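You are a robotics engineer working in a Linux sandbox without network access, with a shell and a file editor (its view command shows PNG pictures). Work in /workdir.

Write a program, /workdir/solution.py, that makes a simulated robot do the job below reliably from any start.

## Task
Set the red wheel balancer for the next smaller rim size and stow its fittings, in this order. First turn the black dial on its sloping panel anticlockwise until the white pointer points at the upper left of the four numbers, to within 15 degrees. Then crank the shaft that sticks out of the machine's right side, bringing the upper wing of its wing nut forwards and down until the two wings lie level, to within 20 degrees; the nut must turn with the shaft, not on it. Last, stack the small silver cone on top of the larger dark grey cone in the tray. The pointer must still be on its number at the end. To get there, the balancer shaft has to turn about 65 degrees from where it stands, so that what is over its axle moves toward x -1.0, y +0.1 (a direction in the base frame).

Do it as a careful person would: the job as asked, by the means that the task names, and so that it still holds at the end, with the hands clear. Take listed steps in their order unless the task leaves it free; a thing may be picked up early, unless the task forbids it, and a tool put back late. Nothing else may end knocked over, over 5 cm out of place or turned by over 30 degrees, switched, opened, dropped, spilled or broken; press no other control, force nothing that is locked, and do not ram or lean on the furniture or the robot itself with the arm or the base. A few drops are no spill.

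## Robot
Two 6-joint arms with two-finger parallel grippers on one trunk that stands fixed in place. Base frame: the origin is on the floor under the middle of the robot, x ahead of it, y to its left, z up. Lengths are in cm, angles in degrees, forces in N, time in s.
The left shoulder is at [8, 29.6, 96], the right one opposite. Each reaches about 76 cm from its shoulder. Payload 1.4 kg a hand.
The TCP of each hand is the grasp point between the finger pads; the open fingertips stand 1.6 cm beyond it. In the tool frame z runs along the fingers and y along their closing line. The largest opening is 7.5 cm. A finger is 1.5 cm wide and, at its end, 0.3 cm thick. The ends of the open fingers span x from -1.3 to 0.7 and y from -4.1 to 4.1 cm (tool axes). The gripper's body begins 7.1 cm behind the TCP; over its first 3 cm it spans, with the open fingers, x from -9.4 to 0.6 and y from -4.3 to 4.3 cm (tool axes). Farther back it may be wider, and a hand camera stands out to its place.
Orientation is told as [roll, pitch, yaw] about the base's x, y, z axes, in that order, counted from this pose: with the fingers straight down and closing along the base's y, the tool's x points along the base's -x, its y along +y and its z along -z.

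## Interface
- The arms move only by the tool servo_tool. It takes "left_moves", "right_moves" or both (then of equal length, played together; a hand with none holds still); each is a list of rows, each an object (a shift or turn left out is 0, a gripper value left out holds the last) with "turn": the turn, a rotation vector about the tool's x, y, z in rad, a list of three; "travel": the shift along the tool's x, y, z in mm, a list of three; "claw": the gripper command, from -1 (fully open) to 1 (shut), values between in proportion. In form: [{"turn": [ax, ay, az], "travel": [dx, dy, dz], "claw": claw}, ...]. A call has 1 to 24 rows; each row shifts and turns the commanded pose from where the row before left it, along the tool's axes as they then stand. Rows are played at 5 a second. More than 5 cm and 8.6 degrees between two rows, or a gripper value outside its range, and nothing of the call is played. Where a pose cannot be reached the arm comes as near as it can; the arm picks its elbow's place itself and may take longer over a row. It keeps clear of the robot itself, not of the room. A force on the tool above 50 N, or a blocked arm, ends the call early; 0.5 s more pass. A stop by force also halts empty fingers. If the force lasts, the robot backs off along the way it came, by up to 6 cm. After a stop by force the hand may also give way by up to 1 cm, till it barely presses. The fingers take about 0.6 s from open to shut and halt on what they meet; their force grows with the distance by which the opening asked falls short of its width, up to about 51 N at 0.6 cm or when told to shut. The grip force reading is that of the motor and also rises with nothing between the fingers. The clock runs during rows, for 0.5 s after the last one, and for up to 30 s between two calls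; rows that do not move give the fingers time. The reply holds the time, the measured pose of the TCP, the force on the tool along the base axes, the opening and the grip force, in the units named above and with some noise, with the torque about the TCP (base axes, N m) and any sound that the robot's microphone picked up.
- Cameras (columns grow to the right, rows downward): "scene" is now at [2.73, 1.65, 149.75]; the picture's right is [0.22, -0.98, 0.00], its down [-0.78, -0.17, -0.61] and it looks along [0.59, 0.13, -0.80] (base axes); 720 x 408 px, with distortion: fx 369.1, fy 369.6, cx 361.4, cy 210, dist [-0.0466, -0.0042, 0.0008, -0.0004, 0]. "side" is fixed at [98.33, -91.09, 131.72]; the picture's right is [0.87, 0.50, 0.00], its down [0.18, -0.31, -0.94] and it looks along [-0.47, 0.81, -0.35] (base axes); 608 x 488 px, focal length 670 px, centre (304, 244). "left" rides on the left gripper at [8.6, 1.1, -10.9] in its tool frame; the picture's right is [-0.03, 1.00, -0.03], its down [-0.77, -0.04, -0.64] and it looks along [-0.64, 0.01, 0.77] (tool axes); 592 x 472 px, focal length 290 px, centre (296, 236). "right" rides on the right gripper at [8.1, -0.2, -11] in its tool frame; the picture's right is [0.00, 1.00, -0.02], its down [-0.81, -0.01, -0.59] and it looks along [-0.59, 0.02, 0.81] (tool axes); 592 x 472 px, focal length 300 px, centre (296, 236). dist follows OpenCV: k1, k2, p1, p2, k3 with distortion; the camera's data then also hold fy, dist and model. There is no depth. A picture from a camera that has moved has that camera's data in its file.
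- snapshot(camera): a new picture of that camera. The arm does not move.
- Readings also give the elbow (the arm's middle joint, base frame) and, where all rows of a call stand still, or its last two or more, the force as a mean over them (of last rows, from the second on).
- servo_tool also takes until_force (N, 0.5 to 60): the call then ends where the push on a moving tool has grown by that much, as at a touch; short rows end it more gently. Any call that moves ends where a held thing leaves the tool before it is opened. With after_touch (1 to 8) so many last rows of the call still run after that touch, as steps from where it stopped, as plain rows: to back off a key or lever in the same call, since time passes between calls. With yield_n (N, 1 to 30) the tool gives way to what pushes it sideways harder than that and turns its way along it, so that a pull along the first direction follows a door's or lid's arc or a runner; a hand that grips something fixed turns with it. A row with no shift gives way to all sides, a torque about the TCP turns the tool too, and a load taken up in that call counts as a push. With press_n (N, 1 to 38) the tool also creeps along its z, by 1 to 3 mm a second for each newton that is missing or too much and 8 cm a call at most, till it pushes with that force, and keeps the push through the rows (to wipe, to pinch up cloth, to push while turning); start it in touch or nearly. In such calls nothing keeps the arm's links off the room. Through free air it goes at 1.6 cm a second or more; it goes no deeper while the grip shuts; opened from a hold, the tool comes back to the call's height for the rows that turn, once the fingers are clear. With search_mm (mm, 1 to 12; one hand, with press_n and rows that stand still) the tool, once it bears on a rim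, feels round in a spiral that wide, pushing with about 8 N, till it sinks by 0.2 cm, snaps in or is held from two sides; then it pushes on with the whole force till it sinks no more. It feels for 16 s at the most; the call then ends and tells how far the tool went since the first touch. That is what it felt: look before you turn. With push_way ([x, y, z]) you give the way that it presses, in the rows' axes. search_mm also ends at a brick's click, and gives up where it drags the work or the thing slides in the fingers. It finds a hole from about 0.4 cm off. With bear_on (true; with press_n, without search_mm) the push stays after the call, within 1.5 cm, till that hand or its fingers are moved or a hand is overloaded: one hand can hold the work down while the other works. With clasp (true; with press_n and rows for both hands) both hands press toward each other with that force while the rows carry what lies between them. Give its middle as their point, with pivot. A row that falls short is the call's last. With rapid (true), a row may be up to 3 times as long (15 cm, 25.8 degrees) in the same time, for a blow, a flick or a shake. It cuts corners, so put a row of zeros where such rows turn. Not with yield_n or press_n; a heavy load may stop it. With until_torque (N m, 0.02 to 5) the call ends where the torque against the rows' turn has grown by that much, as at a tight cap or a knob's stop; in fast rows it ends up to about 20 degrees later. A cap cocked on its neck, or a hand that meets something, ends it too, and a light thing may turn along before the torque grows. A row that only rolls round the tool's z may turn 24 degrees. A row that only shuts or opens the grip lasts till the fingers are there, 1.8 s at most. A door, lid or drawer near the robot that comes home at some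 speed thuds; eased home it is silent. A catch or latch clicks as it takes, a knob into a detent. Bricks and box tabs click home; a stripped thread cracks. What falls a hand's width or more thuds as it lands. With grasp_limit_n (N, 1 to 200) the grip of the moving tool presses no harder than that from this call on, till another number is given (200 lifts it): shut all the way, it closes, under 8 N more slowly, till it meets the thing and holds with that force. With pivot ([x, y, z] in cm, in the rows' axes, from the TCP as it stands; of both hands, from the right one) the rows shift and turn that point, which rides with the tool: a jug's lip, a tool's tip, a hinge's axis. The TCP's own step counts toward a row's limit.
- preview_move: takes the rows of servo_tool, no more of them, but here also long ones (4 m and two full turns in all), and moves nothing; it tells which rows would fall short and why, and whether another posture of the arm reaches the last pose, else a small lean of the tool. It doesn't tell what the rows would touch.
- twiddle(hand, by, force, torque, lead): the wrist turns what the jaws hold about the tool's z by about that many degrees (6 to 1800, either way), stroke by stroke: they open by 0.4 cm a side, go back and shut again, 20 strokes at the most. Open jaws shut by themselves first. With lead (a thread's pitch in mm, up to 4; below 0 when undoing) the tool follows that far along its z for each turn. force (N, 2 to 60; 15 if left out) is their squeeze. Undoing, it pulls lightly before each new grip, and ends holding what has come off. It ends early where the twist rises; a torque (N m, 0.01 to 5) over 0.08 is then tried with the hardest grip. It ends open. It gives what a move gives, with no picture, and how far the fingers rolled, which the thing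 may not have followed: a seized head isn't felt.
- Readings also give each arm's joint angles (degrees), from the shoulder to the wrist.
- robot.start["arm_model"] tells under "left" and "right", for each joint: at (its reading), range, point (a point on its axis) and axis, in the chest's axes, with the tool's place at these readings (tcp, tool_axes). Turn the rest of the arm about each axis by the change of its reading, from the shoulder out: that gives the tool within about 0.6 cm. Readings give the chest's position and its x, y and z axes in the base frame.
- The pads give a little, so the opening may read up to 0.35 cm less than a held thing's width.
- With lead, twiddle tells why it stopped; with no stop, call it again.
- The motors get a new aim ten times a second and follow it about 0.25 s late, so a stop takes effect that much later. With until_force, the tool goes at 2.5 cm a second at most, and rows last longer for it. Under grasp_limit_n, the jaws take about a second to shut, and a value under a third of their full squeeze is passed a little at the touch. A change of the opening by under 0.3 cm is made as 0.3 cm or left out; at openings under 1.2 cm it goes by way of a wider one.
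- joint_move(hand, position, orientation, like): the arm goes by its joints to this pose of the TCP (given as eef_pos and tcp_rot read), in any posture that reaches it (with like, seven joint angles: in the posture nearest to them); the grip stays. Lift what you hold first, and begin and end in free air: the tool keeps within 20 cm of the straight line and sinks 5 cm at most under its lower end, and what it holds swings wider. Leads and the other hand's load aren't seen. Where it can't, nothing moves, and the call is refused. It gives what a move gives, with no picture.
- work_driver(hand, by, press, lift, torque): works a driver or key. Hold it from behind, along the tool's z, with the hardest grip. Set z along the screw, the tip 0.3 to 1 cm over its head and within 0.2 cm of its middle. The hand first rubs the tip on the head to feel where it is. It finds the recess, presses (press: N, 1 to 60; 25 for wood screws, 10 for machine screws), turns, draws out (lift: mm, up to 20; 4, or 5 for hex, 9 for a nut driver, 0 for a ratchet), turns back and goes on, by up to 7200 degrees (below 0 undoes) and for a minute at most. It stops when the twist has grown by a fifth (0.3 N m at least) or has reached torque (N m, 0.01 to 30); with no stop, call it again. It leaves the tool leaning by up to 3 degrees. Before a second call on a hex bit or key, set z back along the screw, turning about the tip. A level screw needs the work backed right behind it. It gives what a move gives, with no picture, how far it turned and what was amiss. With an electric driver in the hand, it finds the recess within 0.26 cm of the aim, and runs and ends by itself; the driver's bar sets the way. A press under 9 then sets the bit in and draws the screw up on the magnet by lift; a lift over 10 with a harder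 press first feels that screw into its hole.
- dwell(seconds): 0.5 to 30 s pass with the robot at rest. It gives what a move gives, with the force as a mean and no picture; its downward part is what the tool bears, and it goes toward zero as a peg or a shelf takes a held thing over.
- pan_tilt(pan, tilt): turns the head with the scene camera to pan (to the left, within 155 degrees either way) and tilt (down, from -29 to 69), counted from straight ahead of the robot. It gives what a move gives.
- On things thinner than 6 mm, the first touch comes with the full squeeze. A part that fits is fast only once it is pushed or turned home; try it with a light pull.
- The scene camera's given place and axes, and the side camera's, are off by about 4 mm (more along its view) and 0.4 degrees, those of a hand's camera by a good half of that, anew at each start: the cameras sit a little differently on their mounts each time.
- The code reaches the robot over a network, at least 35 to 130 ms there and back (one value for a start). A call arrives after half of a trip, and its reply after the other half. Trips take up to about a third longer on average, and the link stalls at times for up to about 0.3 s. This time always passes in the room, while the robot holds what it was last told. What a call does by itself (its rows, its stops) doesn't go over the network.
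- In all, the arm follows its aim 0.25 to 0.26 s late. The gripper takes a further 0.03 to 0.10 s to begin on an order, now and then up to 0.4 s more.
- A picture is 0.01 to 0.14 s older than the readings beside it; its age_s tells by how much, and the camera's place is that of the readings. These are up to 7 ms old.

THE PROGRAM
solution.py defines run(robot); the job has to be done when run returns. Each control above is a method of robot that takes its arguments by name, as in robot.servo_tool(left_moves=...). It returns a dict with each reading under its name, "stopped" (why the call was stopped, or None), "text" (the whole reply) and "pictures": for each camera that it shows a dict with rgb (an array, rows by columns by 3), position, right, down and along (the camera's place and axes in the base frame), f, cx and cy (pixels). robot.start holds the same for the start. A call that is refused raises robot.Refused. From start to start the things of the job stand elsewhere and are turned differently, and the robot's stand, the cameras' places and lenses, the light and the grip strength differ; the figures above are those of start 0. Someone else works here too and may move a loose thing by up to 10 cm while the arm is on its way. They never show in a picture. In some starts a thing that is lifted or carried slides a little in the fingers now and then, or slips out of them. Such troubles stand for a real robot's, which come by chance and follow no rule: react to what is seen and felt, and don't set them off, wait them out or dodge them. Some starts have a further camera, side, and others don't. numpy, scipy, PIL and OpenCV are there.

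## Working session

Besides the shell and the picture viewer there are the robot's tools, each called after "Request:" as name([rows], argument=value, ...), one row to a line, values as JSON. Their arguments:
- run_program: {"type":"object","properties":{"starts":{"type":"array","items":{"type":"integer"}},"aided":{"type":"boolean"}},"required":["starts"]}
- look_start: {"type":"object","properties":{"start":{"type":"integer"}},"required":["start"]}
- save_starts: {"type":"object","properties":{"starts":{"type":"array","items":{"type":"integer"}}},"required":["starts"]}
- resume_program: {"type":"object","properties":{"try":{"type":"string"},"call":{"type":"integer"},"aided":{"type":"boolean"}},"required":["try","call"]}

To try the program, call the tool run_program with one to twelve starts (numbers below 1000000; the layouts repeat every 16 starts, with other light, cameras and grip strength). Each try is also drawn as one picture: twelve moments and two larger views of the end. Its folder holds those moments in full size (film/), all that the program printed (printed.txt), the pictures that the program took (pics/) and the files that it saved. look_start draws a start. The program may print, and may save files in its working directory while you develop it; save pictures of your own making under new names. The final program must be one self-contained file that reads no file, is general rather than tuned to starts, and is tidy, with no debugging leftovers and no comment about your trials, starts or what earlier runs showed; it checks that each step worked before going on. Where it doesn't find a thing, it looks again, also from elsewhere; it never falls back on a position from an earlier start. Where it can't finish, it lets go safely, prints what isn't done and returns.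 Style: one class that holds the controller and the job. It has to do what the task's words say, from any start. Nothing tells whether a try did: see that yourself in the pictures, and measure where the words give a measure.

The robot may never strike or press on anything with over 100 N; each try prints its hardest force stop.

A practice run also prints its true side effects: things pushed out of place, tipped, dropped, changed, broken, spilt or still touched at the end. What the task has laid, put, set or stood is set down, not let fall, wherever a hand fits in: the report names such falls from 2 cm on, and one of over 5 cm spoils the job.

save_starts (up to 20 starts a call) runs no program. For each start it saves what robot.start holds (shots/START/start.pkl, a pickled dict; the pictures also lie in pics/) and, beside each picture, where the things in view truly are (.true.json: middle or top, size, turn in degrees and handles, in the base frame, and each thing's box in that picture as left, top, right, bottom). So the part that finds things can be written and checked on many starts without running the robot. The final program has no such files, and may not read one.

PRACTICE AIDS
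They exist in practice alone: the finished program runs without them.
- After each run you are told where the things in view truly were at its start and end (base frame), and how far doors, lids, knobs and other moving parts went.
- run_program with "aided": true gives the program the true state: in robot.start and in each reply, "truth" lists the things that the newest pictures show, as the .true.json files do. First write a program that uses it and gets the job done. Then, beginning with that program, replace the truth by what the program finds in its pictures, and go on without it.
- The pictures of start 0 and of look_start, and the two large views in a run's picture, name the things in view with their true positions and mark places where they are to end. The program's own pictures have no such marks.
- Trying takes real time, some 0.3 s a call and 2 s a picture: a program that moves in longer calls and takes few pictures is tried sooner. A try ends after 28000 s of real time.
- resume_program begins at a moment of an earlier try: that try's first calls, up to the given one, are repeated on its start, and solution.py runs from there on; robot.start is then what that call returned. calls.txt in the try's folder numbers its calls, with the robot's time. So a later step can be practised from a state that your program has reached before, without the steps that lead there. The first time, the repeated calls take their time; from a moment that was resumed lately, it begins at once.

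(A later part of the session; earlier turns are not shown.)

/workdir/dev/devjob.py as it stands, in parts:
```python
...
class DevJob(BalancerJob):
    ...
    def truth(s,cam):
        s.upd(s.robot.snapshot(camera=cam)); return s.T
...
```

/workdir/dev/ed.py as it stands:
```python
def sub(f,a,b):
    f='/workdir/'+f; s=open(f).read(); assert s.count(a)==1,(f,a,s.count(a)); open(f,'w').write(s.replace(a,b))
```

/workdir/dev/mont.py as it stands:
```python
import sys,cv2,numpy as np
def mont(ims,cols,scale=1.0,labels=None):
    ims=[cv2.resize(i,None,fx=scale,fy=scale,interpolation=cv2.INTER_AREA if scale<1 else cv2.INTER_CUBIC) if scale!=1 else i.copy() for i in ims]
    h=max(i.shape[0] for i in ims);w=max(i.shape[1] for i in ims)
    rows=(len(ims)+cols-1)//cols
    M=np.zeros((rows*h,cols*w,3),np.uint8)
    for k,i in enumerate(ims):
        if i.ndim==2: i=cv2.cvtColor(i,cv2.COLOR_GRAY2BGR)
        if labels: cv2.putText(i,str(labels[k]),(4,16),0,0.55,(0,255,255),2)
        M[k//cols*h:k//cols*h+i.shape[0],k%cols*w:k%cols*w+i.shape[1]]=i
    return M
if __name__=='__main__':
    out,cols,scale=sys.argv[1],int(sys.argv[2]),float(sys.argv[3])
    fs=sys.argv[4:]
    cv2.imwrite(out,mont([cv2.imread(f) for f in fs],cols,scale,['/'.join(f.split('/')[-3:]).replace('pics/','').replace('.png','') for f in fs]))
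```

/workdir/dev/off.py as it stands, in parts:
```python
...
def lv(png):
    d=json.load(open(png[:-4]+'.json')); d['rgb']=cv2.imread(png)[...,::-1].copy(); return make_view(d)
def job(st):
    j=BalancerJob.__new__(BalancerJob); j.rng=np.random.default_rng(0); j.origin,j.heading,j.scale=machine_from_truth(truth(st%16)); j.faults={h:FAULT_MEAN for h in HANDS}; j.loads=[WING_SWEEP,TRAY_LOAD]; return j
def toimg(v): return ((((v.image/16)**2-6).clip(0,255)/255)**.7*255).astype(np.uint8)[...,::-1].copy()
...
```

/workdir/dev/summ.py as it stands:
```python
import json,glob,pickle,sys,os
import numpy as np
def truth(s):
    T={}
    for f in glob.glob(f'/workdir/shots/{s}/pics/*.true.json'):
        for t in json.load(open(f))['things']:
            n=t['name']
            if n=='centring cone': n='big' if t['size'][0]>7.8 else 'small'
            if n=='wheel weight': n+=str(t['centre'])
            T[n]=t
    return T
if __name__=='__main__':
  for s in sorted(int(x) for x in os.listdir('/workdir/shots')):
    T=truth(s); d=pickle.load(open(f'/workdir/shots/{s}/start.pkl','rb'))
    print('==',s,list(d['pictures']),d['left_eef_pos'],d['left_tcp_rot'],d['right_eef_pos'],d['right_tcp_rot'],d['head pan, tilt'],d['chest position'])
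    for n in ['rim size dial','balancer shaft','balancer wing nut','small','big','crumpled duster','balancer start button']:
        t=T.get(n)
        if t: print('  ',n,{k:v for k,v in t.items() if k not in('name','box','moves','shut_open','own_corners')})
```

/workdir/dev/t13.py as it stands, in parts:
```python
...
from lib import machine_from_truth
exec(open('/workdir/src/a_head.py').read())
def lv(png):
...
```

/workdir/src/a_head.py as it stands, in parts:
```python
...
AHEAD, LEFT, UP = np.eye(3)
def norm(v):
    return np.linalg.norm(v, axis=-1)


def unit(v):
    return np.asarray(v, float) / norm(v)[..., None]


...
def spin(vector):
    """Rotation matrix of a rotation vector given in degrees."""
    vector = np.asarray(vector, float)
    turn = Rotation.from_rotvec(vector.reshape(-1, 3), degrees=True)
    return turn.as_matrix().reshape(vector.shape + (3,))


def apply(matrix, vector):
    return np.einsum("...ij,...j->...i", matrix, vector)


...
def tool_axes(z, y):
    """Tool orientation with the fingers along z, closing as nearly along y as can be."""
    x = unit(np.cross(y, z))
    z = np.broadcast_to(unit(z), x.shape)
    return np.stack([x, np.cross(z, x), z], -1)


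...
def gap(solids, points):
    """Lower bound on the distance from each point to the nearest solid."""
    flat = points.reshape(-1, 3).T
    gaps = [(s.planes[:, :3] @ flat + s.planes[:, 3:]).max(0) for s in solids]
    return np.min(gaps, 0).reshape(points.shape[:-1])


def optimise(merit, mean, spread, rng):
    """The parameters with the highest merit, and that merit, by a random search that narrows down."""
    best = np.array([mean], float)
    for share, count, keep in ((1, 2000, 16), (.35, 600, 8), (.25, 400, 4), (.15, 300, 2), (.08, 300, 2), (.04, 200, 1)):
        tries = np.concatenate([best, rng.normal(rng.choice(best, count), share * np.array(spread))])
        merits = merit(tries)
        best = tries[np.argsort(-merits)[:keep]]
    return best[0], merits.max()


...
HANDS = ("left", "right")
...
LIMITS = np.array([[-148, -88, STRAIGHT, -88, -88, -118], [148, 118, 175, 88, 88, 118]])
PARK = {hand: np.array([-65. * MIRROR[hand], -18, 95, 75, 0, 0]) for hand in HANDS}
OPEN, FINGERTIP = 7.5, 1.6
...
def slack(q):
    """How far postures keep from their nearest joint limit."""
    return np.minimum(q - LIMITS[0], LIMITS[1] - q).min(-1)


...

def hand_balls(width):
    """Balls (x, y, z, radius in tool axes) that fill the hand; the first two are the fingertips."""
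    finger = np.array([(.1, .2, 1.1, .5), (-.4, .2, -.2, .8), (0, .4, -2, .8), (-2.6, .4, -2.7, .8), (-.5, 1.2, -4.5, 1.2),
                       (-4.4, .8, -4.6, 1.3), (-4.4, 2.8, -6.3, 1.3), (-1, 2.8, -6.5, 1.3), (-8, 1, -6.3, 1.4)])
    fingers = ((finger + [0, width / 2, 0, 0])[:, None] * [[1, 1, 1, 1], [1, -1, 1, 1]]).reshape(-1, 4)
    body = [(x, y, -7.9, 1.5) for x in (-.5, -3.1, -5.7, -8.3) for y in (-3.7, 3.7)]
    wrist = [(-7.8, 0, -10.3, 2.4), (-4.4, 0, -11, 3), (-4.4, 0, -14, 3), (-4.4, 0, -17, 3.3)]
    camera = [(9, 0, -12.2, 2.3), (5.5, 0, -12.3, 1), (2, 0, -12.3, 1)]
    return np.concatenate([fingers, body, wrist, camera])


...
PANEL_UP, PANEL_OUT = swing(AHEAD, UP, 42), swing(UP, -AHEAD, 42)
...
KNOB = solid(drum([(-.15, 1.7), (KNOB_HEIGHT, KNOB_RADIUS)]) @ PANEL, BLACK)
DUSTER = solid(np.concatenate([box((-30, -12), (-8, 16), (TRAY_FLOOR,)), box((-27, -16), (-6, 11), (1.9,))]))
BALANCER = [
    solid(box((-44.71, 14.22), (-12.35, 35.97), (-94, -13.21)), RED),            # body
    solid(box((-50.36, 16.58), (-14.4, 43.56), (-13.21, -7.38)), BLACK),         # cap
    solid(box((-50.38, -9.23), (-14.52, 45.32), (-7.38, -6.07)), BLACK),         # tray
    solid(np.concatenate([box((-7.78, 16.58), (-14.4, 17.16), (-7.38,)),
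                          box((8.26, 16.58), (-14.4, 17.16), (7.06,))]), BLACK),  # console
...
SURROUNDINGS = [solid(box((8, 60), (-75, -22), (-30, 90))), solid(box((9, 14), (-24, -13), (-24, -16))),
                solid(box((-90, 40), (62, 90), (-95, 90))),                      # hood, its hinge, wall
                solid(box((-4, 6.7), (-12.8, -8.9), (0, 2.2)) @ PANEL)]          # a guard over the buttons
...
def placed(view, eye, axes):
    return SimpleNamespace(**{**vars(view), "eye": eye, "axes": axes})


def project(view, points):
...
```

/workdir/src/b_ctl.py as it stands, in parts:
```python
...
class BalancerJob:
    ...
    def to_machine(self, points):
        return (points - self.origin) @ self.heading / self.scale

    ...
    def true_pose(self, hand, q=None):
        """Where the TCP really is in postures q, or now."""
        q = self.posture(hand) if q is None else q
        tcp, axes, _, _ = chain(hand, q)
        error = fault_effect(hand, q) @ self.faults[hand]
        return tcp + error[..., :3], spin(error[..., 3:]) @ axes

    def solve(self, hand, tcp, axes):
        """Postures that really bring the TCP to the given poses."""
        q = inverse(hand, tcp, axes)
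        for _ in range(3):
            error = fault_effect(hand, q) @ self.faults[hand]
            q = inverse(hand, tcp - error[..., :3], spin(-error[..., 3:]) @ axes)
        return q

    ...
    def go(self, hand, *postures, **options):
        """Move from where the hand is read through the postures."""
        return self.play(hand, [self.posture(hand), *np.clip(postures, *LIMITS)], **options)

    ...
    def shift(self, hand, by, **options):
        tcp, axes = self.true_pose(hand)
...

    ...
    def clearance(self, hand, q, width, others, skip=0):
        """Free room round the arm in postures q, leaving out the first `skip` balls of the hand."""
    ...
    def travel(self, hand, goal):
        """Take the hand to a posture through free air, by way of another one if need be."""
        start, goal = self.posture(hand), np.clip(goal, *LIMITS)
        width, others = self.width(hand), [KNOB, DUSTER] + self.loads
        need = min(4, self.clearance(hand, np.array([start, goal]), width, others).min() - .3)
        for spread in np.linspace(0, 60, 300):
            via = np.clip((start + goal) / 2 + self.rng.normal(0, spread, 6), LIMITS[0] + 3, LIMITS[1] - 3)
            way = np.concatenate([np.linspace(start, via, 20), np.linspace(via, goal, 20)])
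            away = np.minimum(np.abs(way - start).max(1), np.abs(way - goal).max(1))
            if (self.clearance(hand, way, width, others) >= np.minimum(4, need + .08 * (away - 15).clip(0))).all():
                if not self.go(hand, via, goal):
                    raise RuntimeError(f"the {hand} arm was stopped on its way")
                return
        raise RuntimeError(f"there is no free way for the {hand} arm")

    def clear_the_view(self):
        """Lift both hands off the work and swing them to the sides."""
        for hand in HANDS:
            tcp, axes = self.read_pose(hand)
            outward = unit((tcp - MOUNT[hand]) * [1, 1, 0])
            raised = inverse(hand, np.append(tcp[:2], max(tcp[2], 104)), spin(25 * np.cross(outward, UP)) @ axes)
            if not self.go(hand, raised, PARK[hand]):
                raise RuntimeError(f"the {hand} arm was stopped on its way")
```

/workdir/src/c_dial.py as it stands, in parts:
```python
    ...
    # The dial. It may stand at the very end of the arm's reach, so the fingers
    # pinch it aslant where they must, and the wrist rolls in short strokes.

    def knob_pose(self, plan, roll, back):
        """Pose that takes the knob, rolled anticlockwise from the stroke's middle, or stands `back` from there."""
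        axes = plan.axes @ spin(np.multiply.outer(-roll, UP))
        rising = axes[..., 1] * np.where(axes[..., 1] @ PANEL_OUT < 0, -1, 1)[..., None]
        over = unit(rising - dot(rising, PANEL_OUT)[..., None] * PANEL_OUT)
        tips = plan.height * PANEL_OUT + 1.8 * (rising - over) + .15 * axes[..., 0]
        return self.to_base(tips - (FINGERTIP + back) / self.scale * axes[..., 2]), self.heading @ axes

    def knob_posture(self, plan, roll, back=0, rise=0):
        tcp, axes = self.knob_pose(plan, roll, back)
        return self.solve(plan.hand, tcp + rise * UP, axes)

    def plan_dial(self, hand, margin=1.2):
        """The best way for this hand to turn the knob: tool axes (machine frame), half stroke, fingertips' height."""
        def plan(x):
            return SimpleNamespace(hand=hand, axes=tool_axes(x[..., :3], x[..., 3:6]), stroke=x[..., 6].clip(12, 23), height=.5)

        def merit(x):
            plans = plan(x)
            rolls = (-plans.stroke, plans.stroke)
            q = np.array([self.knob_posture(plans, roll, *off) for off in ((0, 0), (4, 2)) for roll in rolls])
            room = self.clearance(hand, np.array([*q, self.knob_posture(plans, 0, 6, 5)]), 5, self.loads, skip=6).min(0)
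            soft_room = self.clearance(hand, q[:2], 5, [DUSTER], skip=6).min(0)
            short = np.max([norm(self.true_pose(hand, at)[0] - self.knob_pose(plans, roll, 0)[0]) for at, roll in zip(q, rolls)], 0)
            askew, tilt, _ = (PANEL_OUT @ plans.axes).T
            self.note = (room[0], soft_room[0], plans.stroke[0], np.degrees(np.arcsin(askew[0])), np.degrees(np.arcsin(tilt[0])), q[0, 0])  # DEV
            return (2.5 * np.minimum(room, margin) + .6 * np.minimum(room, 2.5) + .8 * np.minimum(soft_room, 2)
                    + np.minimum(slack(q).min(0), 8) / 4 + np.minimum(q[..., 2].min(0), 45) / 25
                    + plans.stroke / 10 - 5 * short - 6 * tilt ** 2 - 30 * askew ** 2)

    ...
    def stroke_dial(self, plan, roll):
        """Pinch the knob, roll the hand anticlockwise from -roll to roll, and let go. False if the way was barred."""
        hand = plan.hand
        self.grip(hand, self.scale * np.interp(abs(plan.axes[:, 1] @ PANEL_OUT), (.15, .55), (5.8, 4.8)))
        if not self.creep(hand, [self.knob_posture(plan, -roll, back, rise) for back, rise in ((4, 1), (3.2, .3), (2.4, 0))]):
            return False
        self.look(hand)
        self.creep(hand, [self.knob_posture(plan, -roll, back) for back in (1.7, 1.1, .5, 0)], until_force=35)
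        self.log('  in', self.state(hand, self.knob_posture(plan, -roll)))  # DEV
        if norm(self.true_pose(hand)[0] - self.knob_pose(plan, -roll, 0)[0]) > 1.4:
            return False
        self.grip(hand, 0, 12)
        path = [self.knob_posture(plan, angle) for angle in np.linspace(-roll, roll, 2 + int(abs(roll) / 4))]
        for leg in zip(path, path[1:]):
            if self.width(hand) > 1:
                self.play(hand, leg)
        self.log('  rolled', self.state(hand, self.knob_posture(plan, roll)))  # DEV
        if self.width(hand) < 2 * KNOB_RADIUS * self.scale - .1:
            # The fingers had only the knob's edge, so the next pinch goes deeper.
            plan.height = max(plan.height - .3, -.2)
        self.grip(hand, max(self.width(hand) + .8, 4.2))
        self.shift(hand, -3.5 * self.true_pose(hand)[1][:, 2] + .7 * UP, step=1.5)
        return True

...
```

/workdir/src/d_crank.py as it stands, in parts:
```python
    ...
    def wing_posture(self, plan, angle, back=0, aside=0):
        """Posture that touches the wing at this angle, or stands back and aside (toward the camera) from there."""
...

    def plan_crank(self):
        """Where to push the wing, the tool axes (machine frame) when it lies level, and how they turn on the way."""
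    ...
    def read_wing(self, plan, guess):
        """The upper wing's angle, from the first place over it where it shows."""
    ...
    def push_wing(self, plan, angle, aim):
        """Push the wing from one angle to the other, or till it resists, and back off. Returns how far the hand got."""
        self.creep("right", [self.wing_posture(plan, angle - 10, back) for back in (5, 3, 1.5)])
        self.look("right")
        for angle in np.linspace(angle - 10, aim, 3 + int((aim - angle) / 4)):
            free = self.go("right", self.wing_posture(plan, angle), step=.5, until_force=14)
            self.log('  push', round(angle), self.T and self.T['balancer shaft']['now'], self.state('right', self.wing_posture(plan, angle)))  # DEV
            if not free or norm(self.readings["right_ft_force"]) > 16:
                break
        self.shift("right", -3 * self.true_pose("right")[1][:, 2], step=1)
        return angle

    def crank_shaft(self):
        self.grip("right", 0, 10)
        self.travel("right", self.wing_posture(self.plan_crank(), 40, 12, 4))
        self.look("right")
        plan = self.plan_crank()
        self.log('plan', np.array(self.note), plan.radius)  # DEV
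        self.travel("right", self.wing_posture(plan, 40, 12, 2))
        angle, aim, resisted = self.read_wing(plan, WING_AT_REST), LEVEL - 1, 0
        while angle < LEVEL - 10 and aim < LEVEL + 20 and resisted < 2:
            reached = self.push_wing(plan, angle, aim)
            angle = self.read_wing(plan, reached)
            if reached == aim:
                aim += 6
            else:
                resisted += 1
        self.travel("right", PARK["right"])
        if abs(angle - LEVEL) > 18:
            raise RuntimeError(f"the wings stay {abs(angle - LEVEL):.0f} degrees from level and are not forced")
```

View /workdir/view/a.png

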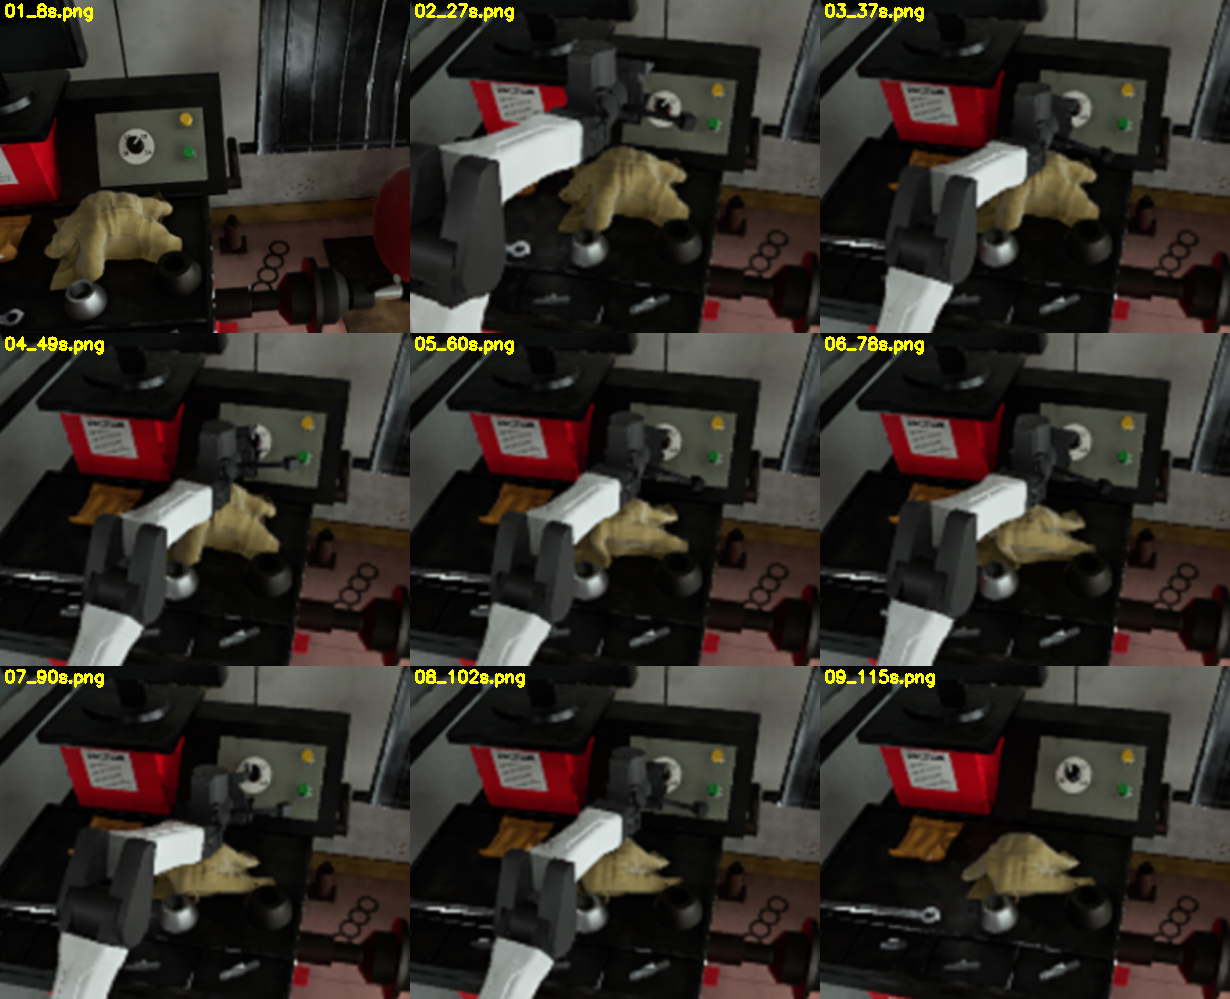

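```bash
cd /workdir/dev && cat > t33.py <<'EOF'
from off import *
def perball(j,hand,q,width,S):
    tcp,axes=j.true_pose(hand,q); b=hand_balls(width); c=tcp+b[:,:3]@axes.T
    g=j.scale*gap(S,j.to_machine(c))-b[:,3]; k=g.argmin(); return f"{g[k]:.1f}@{b[k,:3]}->{j.to_machine(c[k])}"
for st in (11,7,5,6,9,2):
    j=job(st); p=max((j.plan_dial(h) for h in HANDS),key=lambda o:o.merit)
    print(st,p.hand,[t['size'] for n,t in truth(st).items() if 'duster' in n])
    for roll in (-p.stroke,p.stroke):
        for off in ((0,0),(2,.3),(3.5,.7)):
            q=j.knob_posture(p,roll,*off); print('  ',round(roll),off,round(j.clearance(p.hand,q,5,[DUSTER],6),1),perball(j,p.hand,q,5,[DUSTER]))
EOF
python t33.py
cat > t34.py <<'EOF'
from off import *
for st in range(16):
  j=job(st); out=[]
  for k in range(4):
    p=j.plan_crank(); n=j.note; q=np.array([j.wing_posture(p,40,12,4),j.wing_posture(p,40,12,2),j.wing_posture(p,75,10,1)])
    out.append(f"{np.array(n)} {j.clearance('right',q.clip(*LIMITS),0,[KNOB,DUSTER]+j.loads)} {q[0].round().astype(int)}")
  print(st,*out[:4 if st in(9,7,14) else 1],sep='\n   ')
EOF
python t34.py
```

```text
11 left []
   -13 (0, 0) 0.6 0.6@[  9.    0.  -12.2]->[-14.6  -8.8   2.8]
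   -13 (2, 0.3) 0.8 0.8@[  9.    0.  -12.2]->[-16.5  -8.8   3.7]
   -13 (3.5, 0.7) 0.2 0.2@[-0.5  3.7 -7.9]->[-14.3   1.2   2.3]
   13 (0, 0) 0.1 0.1@[ -4.4   0.  -14. ]->[-16.    3.9   4.9]
   13 (2, 0.3) -0.1 -0.1@[ -7.8   0.  -10.3]->[-14.6   7.2   4.1]
   13 (3.5, 0.7) -1.0 -1.0@[-8.3  3.7 -7.9]->[-14.9   7.    0.8]
0
   [ 4.5 10.5 -6.3] [6.2 6.4 2.6] [   7   41   78   76    3 -110]
1
   [ 4.2 10.7 -6. ] [7.2 7.4 3.2] [   8   45   66   76    0 -110]
2
   [ 4.1 10.4 -5.7] [7.  7.3 3.1] [  10   39   56   83    5 -110]
3
   [ 1.4 10.4 -6.4] [ 2.6  2.6 -1.5] [-16  24 107  84   9 -91]
4
   [ 1.5 11.6 -6.1] [ 2.5  2.1 -1.7] [ -30   23  109   82   11 -104]
5
   [ 4.  10.1 -5.1] [6.6 7.  2.5] [ -24   43   59   84    7 -112]
6
   [ 4.1 10.5 -5.8] [6.6 6.9 2. ] [  -5   37   65   85    4 -112]
7
   [ 2.6 11.  -6.2] [ 4.   4.2 -1.2] [ -3  19 106  85  15 -83]
   [ 2.8 11.3 -6.3] [ 4.2  4.4 -1. ] [  0  18 105  84  14 -83]
   [ 2.6 12.9 -6.3] [ 3.9  4.3 -1.1] [ -3  16 108  83  15 -95]
   [ 2.8 12.1 -6.3] [ 3.2  3.6 -1.1] [ -7  20 107  84  18 -89]
8
   [ 1.6  9.9 -6. ] [ 3.1  3.2 -1.4] [-11  19 108  86  11 -89]
9
   [ 3.6 18.1 -6.5] [3.  3.3 0.8] [ 13  45 100  65  38 -70]
   [ 3.8 46.3 -6.2] [5.3 5.5 1.5] [ 24  29 110  55  27 -52]
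   [ 3.6 30.2 -6.4] [4.1 4.2 0.8] [ 17  37 106  59  34 -58]
   [ 3.5 33.2 -6.5] [4.7 5.  1.2] [ 21  33 107  57  30 -57]
10
   [ 4.  10.9 -5.9] [7.1 7.5 3.5] [  12   56   52   75    6 -110]
11
   [ 4.3 10.8 -5.2] [7.8 8.  4.2] [   0   42   54   75    5 -113]
12
   [ 4.2 10.5 -5.5] [8.  7.9 4. ] [  -3   34   70   76   -6 -110]
13
   [ 4.1 12.1 -5.6] [7.5 7.8 3.8] [   6   56   46   76    5 -111]
14
   [ 2.   9.9 -4.6] [4.3 5.2 4.9] [-108   33   97   93   18   47]
   [ 2.2 10.3 -4.1] [4.3 5.2 4.7] [-106   38   95   92   19   66]
   [ 2.  11.  -4.3] [3.9 4.3 4.7] [-105   33   97   91   17   53]
   [ 1.8 10.1 -4.2] [5.3 6.3 5.1] [-113   32   98   94   19   41]
15
   [ 4.1 10.3 -6.4] [7.1 7.2 3.9] [   3   39   81   72   -4 -109]Traceback (most recent call last):
  File "/workdir/dev/t33.py", line 7, in <module>
    print(st,p.hand,[t['size'] for n,t in truth(st).items() if 'duster' in n])
                     ~^^^^^^^^
KeyError: 'size'
```

```bash
cd /workdir/dev && cat > t35.py <<'EOF'
from off import *
from multiprocessing import Pool
def one(a):
    st,seed=a; j=job(st); j.rng=np.random.default_rng(seed); p=j.plan_crank(); g=j.wing_posture(p,40,12,4)
    j.posture=lambda h:PARK[h]; j.width=lambda h:0; n=[0]; c=j.clearance
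    def cl(*a,**k): n[0]+=1; return c(*a,**k)
    j.clearance=cl; j.go=lambda h,*q,**k: True
    t=time.process_time()
    try: j.travel('right',g); ok=True
    except RuntimeError: ok=False
    return st,seed,ok,n[0],round(time.process_time()-t,1),g.round().astype(int),round(c('right',g.clip(*LIMITS),0,[KNOB,DUSTER]+j.loads),1)
with Pool(4) as P:
    for r in P.map(one,[(st,s) for st in (9,7,14,3) for s in range(10)]): print(*r)
EOF
nproc; OMP_NUM_THREADS=1 python t35.py
```

```text
2
9 0 True 290 0.5 [ 13  45 100  65  38 -70] 3.0
9 1 True 196 0.3 [ 14  38 108  58  37 -63] 3.5
9 2 True 230 0.4 [ 19  35 106  59  32 -59] 4.4
9 3 True 247 0.4 [ 21  21 123  44  30 -44] 4.8
9 4 True 269 0.5 [ 22  28 113  52  28 -52] 4.9
9 5 True 254 0.4 [ 20  35 105  59  31 -60] 4.4
9 6 True 195 0.3 [ 20  32 108  56  31 -59] 4.5
9 7 True 239 0.4 [ 22  36 102  61  29 -53] 4.9
9 8 True 250 0.4 [ 13  39 108  58  38 -63] 3.4
9 9 True 128 0.2 [ 13  35 113  54  38 -56] 3.6
7 0 True 2 0.0 [ -3  19 106  85  15 -83] 4.0
7 1 True 2 0.0 [-16  22 109  84  22 -86] 3.8
7 2 True 2 0.0 [  1  14 108  83  14 -91] 4.4
7 3 True 2 0.0 [ -3  19 106  84  15 -84] 3.8
7 4 True 2 0.0 [ -2  13 111  79  15 -92] 3.5
7 5 True 2 0.0 [ -1   8 113  80  15 -93] 4.6
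7 6 True 2 0.0 [ -6  19 107  84  17 -98] 3.2
7 7 True 2 0.0 [ -1  17 107  82  14 -83] 3.8
7 8 True 2 0.0 [-11  21 108  84  20 -84] 3.4
7 9 True 2 0.0 [-12  16 112  83  20 -96] 3.6
14 0 True 2 0.0 [-108   33   97   93   18   47] 4.3
14 1 True 2 0.0 [-110   31   98   93   17   44] 5.2
14 2 True 2 0.0 [-111   41   94   93   21   55] 5.3
14 3 True 2 0.0 [-108   33   97   92   18   36] 4.6
14 4 True 2 0.0 [-99  34  95  91  15  53] 3.6
14 5 True 2 0.0 [-99  25  99  92  11  45] 6.3
14 6 True 2 0.0 [-107   29   98   93   16   45] 5.6
14 7 True 2 0.0 [-97  28  98  91  12  36] 5.7
14 8 True 2 0.0 [-104   31   97   92   16   40] 4.9
14 9 True 2 0.0 [-115   35   97   94   20   36] 5.7
3 0 True 2 0.0 [-16  24 107  84   9 -91] 2.6
3 1 True 2 0.0 [ -28   18  115   79   14 -101] 2.8
3 2 True 2 0.0 [-15  23 107  83   9 -96] 2.7
3 3 True 2 0.0 [-18  17 113  80  10 -92] 2.7
3 4 True 2 0.0 [ -23   19  113   80   12 -103] 2.2
3 5 True 2 0.0 [-25  20 112  82  13 -99] 2.9
3 6 True 2 0.0 [-17  23 108  83  10 -96] 2.5
3 7 True 2 0.0 [ -15   20  109   84    9 -103] 3.0
3 8 True 2 0.0 [ -17   23  108   83   10 -100] 2.5
3 9 True 2 0.0 [-12  20 109  84   7 -93] 3.3
```

```bash
cd /workdir/dev && python - <<'EOF'
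from ed import sub
s=open('/workdir/src/b_ctl.py').read()
a=s.index("        for spread in np.linspace(0, 60, 300):"); b=s.index("    def clear_the_view")
s=s[:a]+'''
        def lack(via):
            way = np.concatenate([np.linspace(start, via, 16), np.linspace(via, goal, 16)])
            away = np.minimum(np.abs(way - start).max(-1), np.abs(way - goal).max(-1))
            wanted = np.minimum(4, need + .08 * (away - 15).clip(0))
            return (wanted - self.clearance(hand, way, width, others)).max(0).clip(0)

        def merit(via):
            return 20 * np.minimum(slack(via), 3) - 100 * lack(via) - norm(via - start) - norm(via - goal)

        via = (start + goal) / 2
        if lack(via) > 0:
            via, _ = optimise(merit, via, [35] * 6, self.rng)
        if lack(via) > max(need / 4, 0):
            raise RuntimeError(f"there is no free way for the {hand} arm")
        if not self.go(hand, via, goal):
            raise RuntimeError(f"the {hand} arm was stopped on its way")

'''+s[b:]
open('/workdir/src/b_ctl.py','w').write(s)
EOF
sed -i 's/j.go=lambda h,\*q,\*\*k: True/V=[]; j.go=lambda h,*q,**k: V.append(q[0].round().astype(int)) or True/; s/return st,seed,ok,/return st,seed,ok,V,/; s/for st in (9,7,14,3)/for st in (9,)/' t35.py; OMP_NUM_THREADS=1 python t35.py
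```

```text
Still running in the background as job /tmp/bash_jobs.1000/1ff11ef81e5f (pid 6521).
```

```bash
kill -- -$(cat /tmp/bash_jobs.1000/1ff11ef81e5f/pid); cat /tmp/bash_jobs.1000/1ff11ef81e5f/std*; free -m; cat /sys/fs/cgroup/memory.max /sys/fs/cgroup/memory.events 2>/dev/null
```

```text
               total        used        free      shared  buff/cache   available
Mem:            3983         334        3690          13         164        3649
Swap:              0           0           0
```

```bash
cd /workdir/dev && python - <<'EOF'
from ed import sub
sub('src/a_head.py','''def optimise(merit, mean, spread, rng):''','''def optimise(merit, mean, spread, rng, effort=100):''')
sub('src/a_head.py','''((1, 2000, 16), (.35, 600, 8), (.25, 400, 4), (.15, 300, 2), (.08, 300, 2), (.04, 200, 1)):
        tries = np.concatenate([best, rng.normal(rng.choice(best, count), share * np.array(spread))])''','''((1, 20, 16), (.35, 6, 8), (.25, 4, 4), (.15, 3, 2), (.08, 3, 2), (.04, 2, 1)):
        tries = np.concatenate([best, rng.normal(rng.choice(best, count * effort), share * np.array(spread))])''')
sub('src/b_ctl.py','[35] * 6, self.rng)','[35] * 6, self.rng, effort=15)')
EOF
OMP_NUM_THREADS=1 timeout 200 python t35.py
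```

```text
9 0 True [array([-14, -43, 127,  72,  12, -40])] 9 1.2 [ 13  45 100  65  38 -70] 3.0
9 1 True [array([-10, -41,  89,  74,  -1, -11])] 9 1.1 [ 14  38 108  58  37 -63] 3.5
9 2 True [array([-20, -48,  95,  75,  12, -17])] 9 1.1 [ 19  35 106  59  32 -59] 4.4
9 3 True [array([-28, -54, 110,  68,  19, -11])] 9 1.2 [ 21  21 123  44  30 -44] 4.8
9 4 True [array([-30, -47,  96,  78,  16, -22])] 9 1.1 [ 22  28 113  52  28 -52] 4.9
9 5 True [array([-26, -54,  83,  67,  10,  -2])] 9 1.1 [ 20  35 105  59  31 -60] 4.4
9 6 True [array([-29, -48, 115,  76, -12, -28])] 9 1.1 [ 20  32 108  56  31 -59] 4.5
9 7 True [array([-25, -46,  87,  82,   7, -18])] 9 1.1 [ 22  36 102  61  29 -53] 4.9
9 8 True [array([-15, -45, 113,  78,  29, -34])] 9 1.0 [ 13  39 108  58  38 -63] 3.4
9 9 True [array([-25, -46, 134,  77,  20, -34])] 9 1.0 [ 13  35 113  54  38 -56] 3.6
```

```bash
cd /workdir/dev && cat > t36.py <<'EOF'
from off import *
j=job(9); g=np.array([19,35,106,59,32,-59.])
W=np.linspace(PARK['right'],g,16); print(j.clearance('right',W,0,[KNOB,DUSTER]+j.loads))
tcp,axes=j.true_pose('right',W); b=hand_balls(0); c=j.to_machine(tcp[:,None]+b[:,:3]@axes.swapaxes(1,2))
S=BALANCER+SURROUNDINGS+[KNOB,DUSTER]+j.loads
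for k,s in enumerate(S):
    G=gap([s],c)*j.scale-b[:,3]
    if G.min()<4.5: i,m=np.unravel_index(G.argmin(),G.shape); print(k,len(S),G.min(),i,b[m],c[i,m])
print(tcp)
EOF
python t36.py
```

```text
[ 6.6  4.4  1.4 -1.9 -3.1 -6.6 -8.3 -8.1 -7.3 -6.  -4.1 -1.7  1.1  4.3  7.5  4.5]
19 27 -5.309324234131078 6 [-8.3 -3.7 -7.9  1.5] [ 12.2 -68.4  25.6]
25 27 4.483607936610769 15 [ 0.1 -0.2  1.1  0.5] [-21.4 -51.9  -4.5]
[[ 16.  -51.4 108.8]
 [ 18.8 -51.1 107.2]
 [ 21.6 -50.3 105.5]
 [ 24.3 -49.  103.7]
 [ 26.8 -47.4 101.9]
 [ 29.1 -45.4 100. ]
 [ 31.1 -43.   98.1]
 [ 32.7 -40.3  96.2]
 [ 33.9 -37.4  94.2]
 [ 34.7 -34.3  92.3]
 [ 35.  -31.1  90.3]
 [ 34.8 -27.8  88.3]
 [ 34.2 -24.6  86.4]
 [ 33.1 -21.5  84.5]
 [ 31.5 -18.6  82.6]
 [ 29.5 -16.   80.7]]
```

```bash
cd /workdir/dev && python - <<'EOF'
from ed import sub
sub('src/a_head.py','''def hand_balls(width):''','''def drawn_back(tcp, axes, back, tilt):
    """The pose with the fingertips drawn back, while the wrist rises by `tilt` degrees a cm for the first 4 cm."""
    turn = unit(np.cross(UP, axes[..., 2])) * np.asarray(tilt * min(back, 4))[..., None]
    tips = tcp + FINGERTIP * axes[..., 2] - back * apply(spin(turn / 2), axes[..., 2])
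    axes = spin(turn) @ axes
    return tips - FINGERTIP * axes[..., 2], axes


def hand_balls(width):''')
sub('src/c_dial.py','''    # pinch it aslant where they must, and the wrist rolls in short strokes.

    def knob_pose(self, plan, roll, back):
        """Pose that takes the knob, rolled anticlockwise from the stroke's middle, or stands `back` from there."""''','''    # pinch it aslant where they must, and the wrist rolls in short strokes. The
    # wrist then hangs close over the duster, so it comes and goes from above.

    def knob_pose(self, plan, roll):
        """Pose that takes the knob, rolled anticlockwise from the stroke's middle."""''')
sub('src/c_dial.py','(FINGERTIP + back) / self.scale','FINGERTIP / self.scale')
sub('src/c_dial.py','tcp, axes = self.knob_pose(plan, roll, back)','tcp, axes = drawn_back(*self.knob_pose(plan, roll), back, plan.tilt)')
sub('src/c_dial.py','''            return SimpleNamespace(hand=hand, axes=tool_axes(x[..., :3], x[..., 3:6]), stroke=x[..., 6].clip(12, 23), height=.5)''','''            axes = tool_axes(x[..., :3], x[..., 3:6])
            return SimpleNamespace(hand=hand, axes=axes, stroke=x[..., 6].clip(12, 23), height=.5,
                                   tilt=np.interp(-axes[..., 2, 2], (.15, .6), (4.5, 0)))''')
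sub('src/c_dial.py','for off in ((0, 0), (4, 2)) for roll','for off in ((0, 0), (4, 1.5)) for roll')
sub('src/c_dial.py','self.clearance(hand, q[:2], 5, [DUSTER], skip=6)','self.clearance(hand, q, 5, [DUSTER], skip=6)')
sub('src/c_dial.py','self.knob_pose(plans, roll, 0)','self.knob_pose(plans, roll)')
sub('src/c_dial.py','self.knob_pose(plan, -roll, 0)','self.knob_pose(plan, -roll)')
sub('src/c_dial.py','askew, tilt, _ =','askew, aslant, _ =')
sub('src/c_dial.py','np.arcsin(tilt[0])','np.arcsin(aslant[0])')
sub('src/c_dial.py','6 * tilt ** 2','6 * aslant ** 2')
sub('src/c_dial.py','''        self.shift(hand, -3.5 * self.true_pose(hand)[1][:, 2] + .7 * UP, step=1.5)
''','''        self.go(hand, *(self.solve(hand, *drawn_back(*self.true_pose(hand), back, plan.tilt)) for back in (1, 2, 3, 4)))
''')
sub('src/d_crank.py','until_force=14','until_force=25')
sub('src/d_crank.py','''            reached = self.push_wing(plan, angle, aim)
            angle = self.read_wing(plan, reached)
            if reached == aim:
                aim += 6
            else:
                resisted += 1''','''            before, reached = angle, self.push_wing(plan, angle, aim)
            angle = self.read_wing(plan, reached)
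            if reached == aim:
                aim += 6
            elif angle < before + 5:
                resisted += 1''')
EOF
cat > t33.py <<'EOF'
from off import *
def perball(j,hand,q,width,S):
    tcp,axes=j.true_pose(hand,q); b=hand_balls(width); c=tcp+b[:,:3]@axes.T
    g=j.scale*gap(S,j.to_machine(c))-b[:,3]; k=g.argmin(); return f"{g[k]:.1f}@{b[k,:3]}"
for st in (11,7,5,6,9,2,13,0,1,10,12,14,15):
    j=job(st); j.origin=j.origin+[.7,0,0]; p=max((j.plan_dial(h) for h in HANDS),key=lambda o:o.merit); p=j.plan_dial(p.hand)
    print(st,p.hand,np.array(j.note[:5]),round(p.tilt,1),j.note[5].round(),j.clearance(p.hand,np.array([j.knob_posture(p,0,*a) for a in ((4,2),(6,3),(6,5),(10,6),(11,8),(9,7),(12,10))]).clip(*LIMITS),5,j.loads))
    if st in (11,7,5,9):
      for roll in (-p.stroke,p.stroke):
        print('  ',round(roll),*[f"e{q[2]:.0f} {j.clearance(p.hand,q,5,[DUSTER],6):.1f} "+perball(j,p.hand,q,5,[DUSTER]) for q in (j.knob_posture(p,roll,b) for b in (0,1,2,4))],sep=' | ')
EOF
timeout 300 python t33.py | sed 's/  */ /g'
```

```text
11 left [ 1.4 -1.7 12. 0.5 -35.8] 3.8 [ -2. 70. 36. -6. 9. -82.] [4.1 4.2 4.2 4.9 6.2 5. 7.2]
 | -12 | e36 0.0 0.0@[ -4.4 0. -14. ] | e38 0.4 0.4@[ -4.4 0. -11. ] | e38 0.9 0.9@[-0.5 3.7 -7.9] | e30 0.1 0.1@[-1. 5.3 -6.5]
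 | 12 | e41 -1.7 -1.7@[ -4.4 0. -14. ] | e44 -0.8 -0.8@[ -4.4 0. -11. ] | e46 -0.6 -0.6@[-8.3 3.7 -7.9] | e43 -1.5 -1.5@[-8.3 3.7 -7.9]
7 right [ 0.7 -2. 12. -18.9 -49.1] 4.0 [ 27. 76. 30. -6. -16. -90.] [ 2.8 4. 5.5 8.9 10.3 8.9 11. ]
 | -12 | e30 -0.9 -0.9@[-8.3 3.7 -7.9] | e34 -1.2 -1.2@[-8.3 3.7 -7.9] | e35 -1.4 -1.4@[-8.3 3.7 -7.9] | e28 -0.5 -0.5@[-8. 3.5 -6.3]
 | 12 | e41 -2.0 -2.0@[ -7.8 0. -10.3] | e45 -2.1 -2.1@[ -7.8 0. -10.3] | e47 -1.4 -1.4@[-8.3 3.7 -7.9] | e46 -0.2 -0.2@[-8. 3.5 -6.3]
5 left [ 1.7 -1.1 12. 4.3 -33.4] 3.5 [-18. 77. 28. -2. 10. -83.] [2.6 3. 3.2 4.8 6.1 4.9 7. ]
 | -12 | e28 -0.2 -0.2@[ 9. 0. -12.2] | e32 -0.0 -0.0@[ 9. 0. -12.2] | e34 1.0 1.0@[ 9. 0. -12.2] | e29 0.2 0.2@[-1. 5.3 -6.5]
 | 12 | e35 -1.1 -1.1@[ -4.4 0. -14. ] | e39 -0.3 -0.3@[ -4.4 0. -11. ] | e42 -0.0 -0.0@[-8.3 3.7 -7.9] | e41 -0.9 -0.9@[-8.3 3.7 -7.9]
6 left [ 2. -0.7 12. -1.3 -31.9] 3.2 [-10. 71. 32. 1. 8. -83.] [4.7 4.8 4.8 5.4 5.9 4.9 6.8]
9 left [ 1.6 -0.9 12. 6.1 30. ] 2.8 [-22. 86. 29. -7. -18. 106.] [4. 4.9 4. 5. 5.9 4.1 6.8]
 | -12 | e29 0.1 0.1@[ -4.4 0. -11. ] | e37 0.3 0.3@[ -4.4 0. -11. ] | e41 0.0 0.0@[-1. -5.3 -6.5] | e46 -0.9 -0.9@[-1. -5.3 -6.5]
 | 12 | e22 -0.9 -0.9@[ 9. 0. -12.2] | e31 0.1 0.1@[ 9. 0. -12.2] | e35 0.5 0.5@[-0.5 -3.7 -7.9] | e39 -0.2 -0.2@[-1. -5.3 -6.5]
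2 left [ 2.9 0.6 12. -1.8 -26.5] 2.3 [ 4. 67. 32. 11. 3. -84.] [5.2 5.3 4.4 5.2 5.2 4.3 6.1]
13 left [ 2.4 0.1 19.3 -4. -22.4] 1.8 [ -3. 77. 29. 7. 8. -68.] [3.1 3.9 3.7 4.4 5.3 3.5 6.2]
0 left [ 2.5 2. 23. 3.2 6.4] 0.0 [-17. 56. 66. 10. 14. 97.] [2.8 2.8 2.8 2.9 3. 2.8 3.8]
1 left [ 2.5 1.5 23. 1.6 8.4] 0.0 [-13. 61. 56. 13. 14. 100.] [3. 2.7 2.7 2.8 3.3 2.8 4. ]
10 left [ 2.2 1.7 23. 3.2 8.5] 0.0 [-8. 67. 52. 11. 15. 96.] [2.8 2.6 2.5 2.8 3.5 2.7 4.2]
12 left [ 2.6 0.3 12. 0.5 -28.1] 2.6 [-11. 73. 28. 8. 10. -84.] [3.8 4. 4. 5.2 5.5 4.6 6.4]
14 right [ 2.6 1.7 21.1 -7.8 -12.5] 0.2 [ 4. 57. 40. 35. -34. -34.] [4.2 3.4 3.4 4.2 4.4 4.1 5.7]
15 left [ 2.1 1.4 16.8 -0.3 -10. ] 0.0 [-13. 66. 44. 16. 6. -76.] [2.2 2.8 2.7 3.2 3.7 2.8 4.5]
```

```bash
cd /workdir/dev && python - <<'EOF'
from ed import sub
s=open('/workdir/src/a_head.py').read(); a=s.index('def drawn_back'); b=s.index('def hand_balls'); open('/workdir/src/a_head.py','w').write(s[:a]+s[b:])
sub('src/c_dial.py','''    def knob_posture(self, plan, roll, back=0, rise=0):
        tcp, axes = drawn_back(*self.knob_pose(plan, roll), back, plan.tilt)
        return self.solve(plan.hand, tcp + rise * UP, axes)
''','''    def drawn_back(self, hand, tcp, axes, back, rise=0):
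        """Posture `back` from a pose at the knob: along the fingers while a low wrist rises, then along the knob's axis."""
        fingers, first = axes[..., 2], min(back, 1.3)
        tips = tcp + (FINGERTIP - first) * fingers + (back - first) * self.heading @ PANEL_OUT + rise * UP
        axes = spin(first * np.interp(-fingers[..., 2:], (.25, .6), (4.5, 0)) * np.cross(UP, fingers)) @ axes
        return self.solve(hand, tips - FINGERTIP * axes[..., 2], axes)

    def knob_posture(self, plan, roll, back=0, rise=0):
        return self.drawn_back(plan.hand, *self.knob_pose(plan, roll), back, rise)
''')
sub('src/c_dial.py','''            axes = tool_axes(x[..., :3], x[..., 3:6])
            return SimpleNamespace(hand=hand, axes=axes, stroke=x[..., 6].clip(12, 23), height=.5,
                                   tilt=np.interp(-axes[..., 2, 2], (.15, .6), (4.5, 0)))''','''            return SimpleNamespace(hand=hand, axes=tool_axes(x[..., :3], x[..., 3:6]), stroke=x[..., 6].clip(12, 23), height=.5)''')
sub('src/c_dial.py','''self.solve(hand, *drawn_back(*self.true_pose(hand), back, plan.tilt)) for back in (1, 2, 3, 4)))''','''self.drawn_back(hand, *self.true_pose(hand), *off) for off in ((1.3, 0), (2.5, .5), (4, 1.5))), step=1.5)''')
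sub('src/c_dial.py','((4, 1), (3.2, .3), (2.4, 0))','((4, 1.2), (3.2, .5), (2.4, 0))')
sub('src/c_dial.py','(1.7, 1.1, .5, 0)','(1.6, 1.1, .5, 0)')
EOF
sed -i 's/round(p.tilt,1),//' t33.py; timeout 300 python t33.py | sed 's/  */ /g'
```

```text
11 left [ 2.3 -0.4 12. -2.6 -32.6] [ -2. 76. 22. 6. 7. -75.] [3.9 4. 4. 3.5 3.9 3.5 4.6]
 | -12 | e22 0.3 0.3@[ 9. 0. -12.2] | e20 0.5 0.5@[ 9. 0. -12.2] | e27 0.8 0.8@[ 9. 0. -12.2] | e39 0.9 0.9@[-0.5 3.7 -7.9]
 | 12 | e35 -0.4 -0.4@[ -4.4 0. -14. ] | e36 0.1 0.1@[ -4.4 0. -11. ] | e40 0.5 0.5@[-8.3 3.7 -7.9] | e48 -0.1 -0.1@[-8.3 3.7 -7.9]
7 right [ 0.6 -4.6 12. 9. 43.9] [ 28. 82. 23. -8. -47. 103.] [4.9 5.9 5.6 4.4 5.3 3.9 6.2]
 | -12 | e22 -1.0 -1.0@[ 9. 0. -12.2] | e28 0.2 0.2@[ 9. 0. -12.2] | e30 0.0 0.0@[ -4.4 0. -11. ] | e34 0.0 0.0@[ -4.4 0. -11. ]
 | 12 | e22 -4.6 -4.6@[ 9. 0. -12.2] | e24 -3.5 -3.5@[ 9. 0. -12.2] | e26 -2.7 -2.7@[ 9. 0. -12.2] | e30 -1.2 -1.2@[ 9. 0. -12.2]
5 left [ 2.2 -0.5 12. -2. -33.3] [-19. 79. 22. 2. 13. -75.] [3.2 3.7 3.7 3.5 4. 3.5 4.7]
 | -12 | e22 -0.4 -0.4@[ 9. 0. -12.2] | e23 -0.2 -0.2@[ 9. 0. -12.2] | e29 0.0 0.0@[ 9. 0. -12.2] | e41 0.7 0.7@[-0.5 3.7 -7.9]
 | 12 | e33 -0.5 -0.5@[ -4.4 0. -14. ] | e36 0.1 0.1@[ -4.4 0. -11. ] | e40 0.7 0.7@[-8.3 3.7 -7.9] | e49 0.2 0.2@[-8.3 3.7 -7.9]
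6 left [ 2.5 0. 12. -3.1 -30. ] [-10. 75. 22. 9. 8. -80.] [4.7 4.7 4.5 3.4 3.7 3.3 4.4]
9 left [ 1.6 -0.6 12. 6.9 29.5] [-21. 86. 29. -7. -18. 108.] [4.3 4.6 3.1 3.4 4. 2.7 4.7]
 | -12 | e29 -0.0 -0.0@[ -4.4 0. -11. ] | e36 0.3 0.3@[ -4.4 0. -11. ] | e41 0.1 0.1@[-1. -5.3 -6.5] | e50 -0.4 -0.4@[-1. -5.3 -6.5]
 | 12 | e22 -0.7 -0.7@[ 9. 0. -12.2] | e29 0.4 0.4@[ 9. 0. -12.2] | e36 0.5 0.5@[-0.5 -3.7 -7.9] | e46 0.1 0.1@[-1. -5.3 -6.5]
2 left [ 3.2 1.1 12. -4.4 -26.3] [ 4. 70. 25. 15. 1. -74.] [4.7 4.8 4. 3.6 3.6 3. 4.5]
13 left [ 2.2 0.1 21.6 -3.8 -23.6] [ -3. 76. 31. 5. 7. -63.] [2.9 3.2 3. 3.3 3.6 3.1 4.2]
0 left [ 2.2 2.2 23. 2.6 4.6] [-16. 57. 63. 14. 12. 96.] [2.4 2.3 2.3 2.2 2.3 2.2 2.9]
1 left [ 2.5 1.7 23. 1.7 9.1] [-13. 61. 56. 12. 14. 98.] [2.8 2.5 2.5 2.4 2.5 2.4 3.1]
10 left [ 2. 1.8 23. 2.4 8.9] [-8. 66. 53. 10. 14. 94.] [2.6 2.4 2.1 2.1 2.8 2.1 3.4]
12 left [ 2.9 0.6 12. -1.2 -27.9] [-11. 75. 23. 11. 9. -79.] [3.8 3.8 3.8 3.4 3.6 3.1 4.3]
14 right [ 2.5 1.6 23. -8.1 -15.4] [ 5. 54. 46. 29. -36. -31.] [3.9 3.4 3.1 3.4 4.3 3.7 5.3]
15 left [ 1.7 1.7 18. -0.5 -11. ] [-13. 66. 45. 14. 5. -71.] [1.9 2.4 2.1 2.7 3.2 2.4 3.3]
```

```bash
cd /workdir/dev && cat > t37.py <<'EOF'
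from off import *
import os
ims=[];lab=[]
for st in list(range(16))+[100007,23,39]:
    f=f'/workdir/shots/{st}/pics/000_side.png'
    if not os.path.exists(f): continue
    j=job(st); v=lv(f); v=placed(v,j.to_machine(v.eye),j.heading.T@v.axes); im=toimg(v)
    c=project(v,np.array([[-18,3,-2.]]))[0].round().astype(int); K=3
    crop=cv2.resize(cv2.getRectSubPix(im,(140,90),(float(c[0])-.5,float(c[1])-.5)),None,fx=K,fy=K,interpolation=cv2.INTER_CUBIC)
    P=(project(v,DUSTER.corners)-c+[70.5,45.5])*K
    for a,b in ((0,1),(1,3),(3,2),(2,0),(4,5),(5,7),(7,6),(6,4),(0,4),(1,5),(2,6),(3,7)): cv2.line(crop,tuple(P[a].astype(int).tolist()),tuple(P[b].astype(int).tolist()),(255,255,0),1)
    ims.append(crop);lab.append(st)
cv2.imwrite('/workdir/view/a.png',mont(ims,3,1,lab))
EOF
python t37.py
```

```text
(no output)
```

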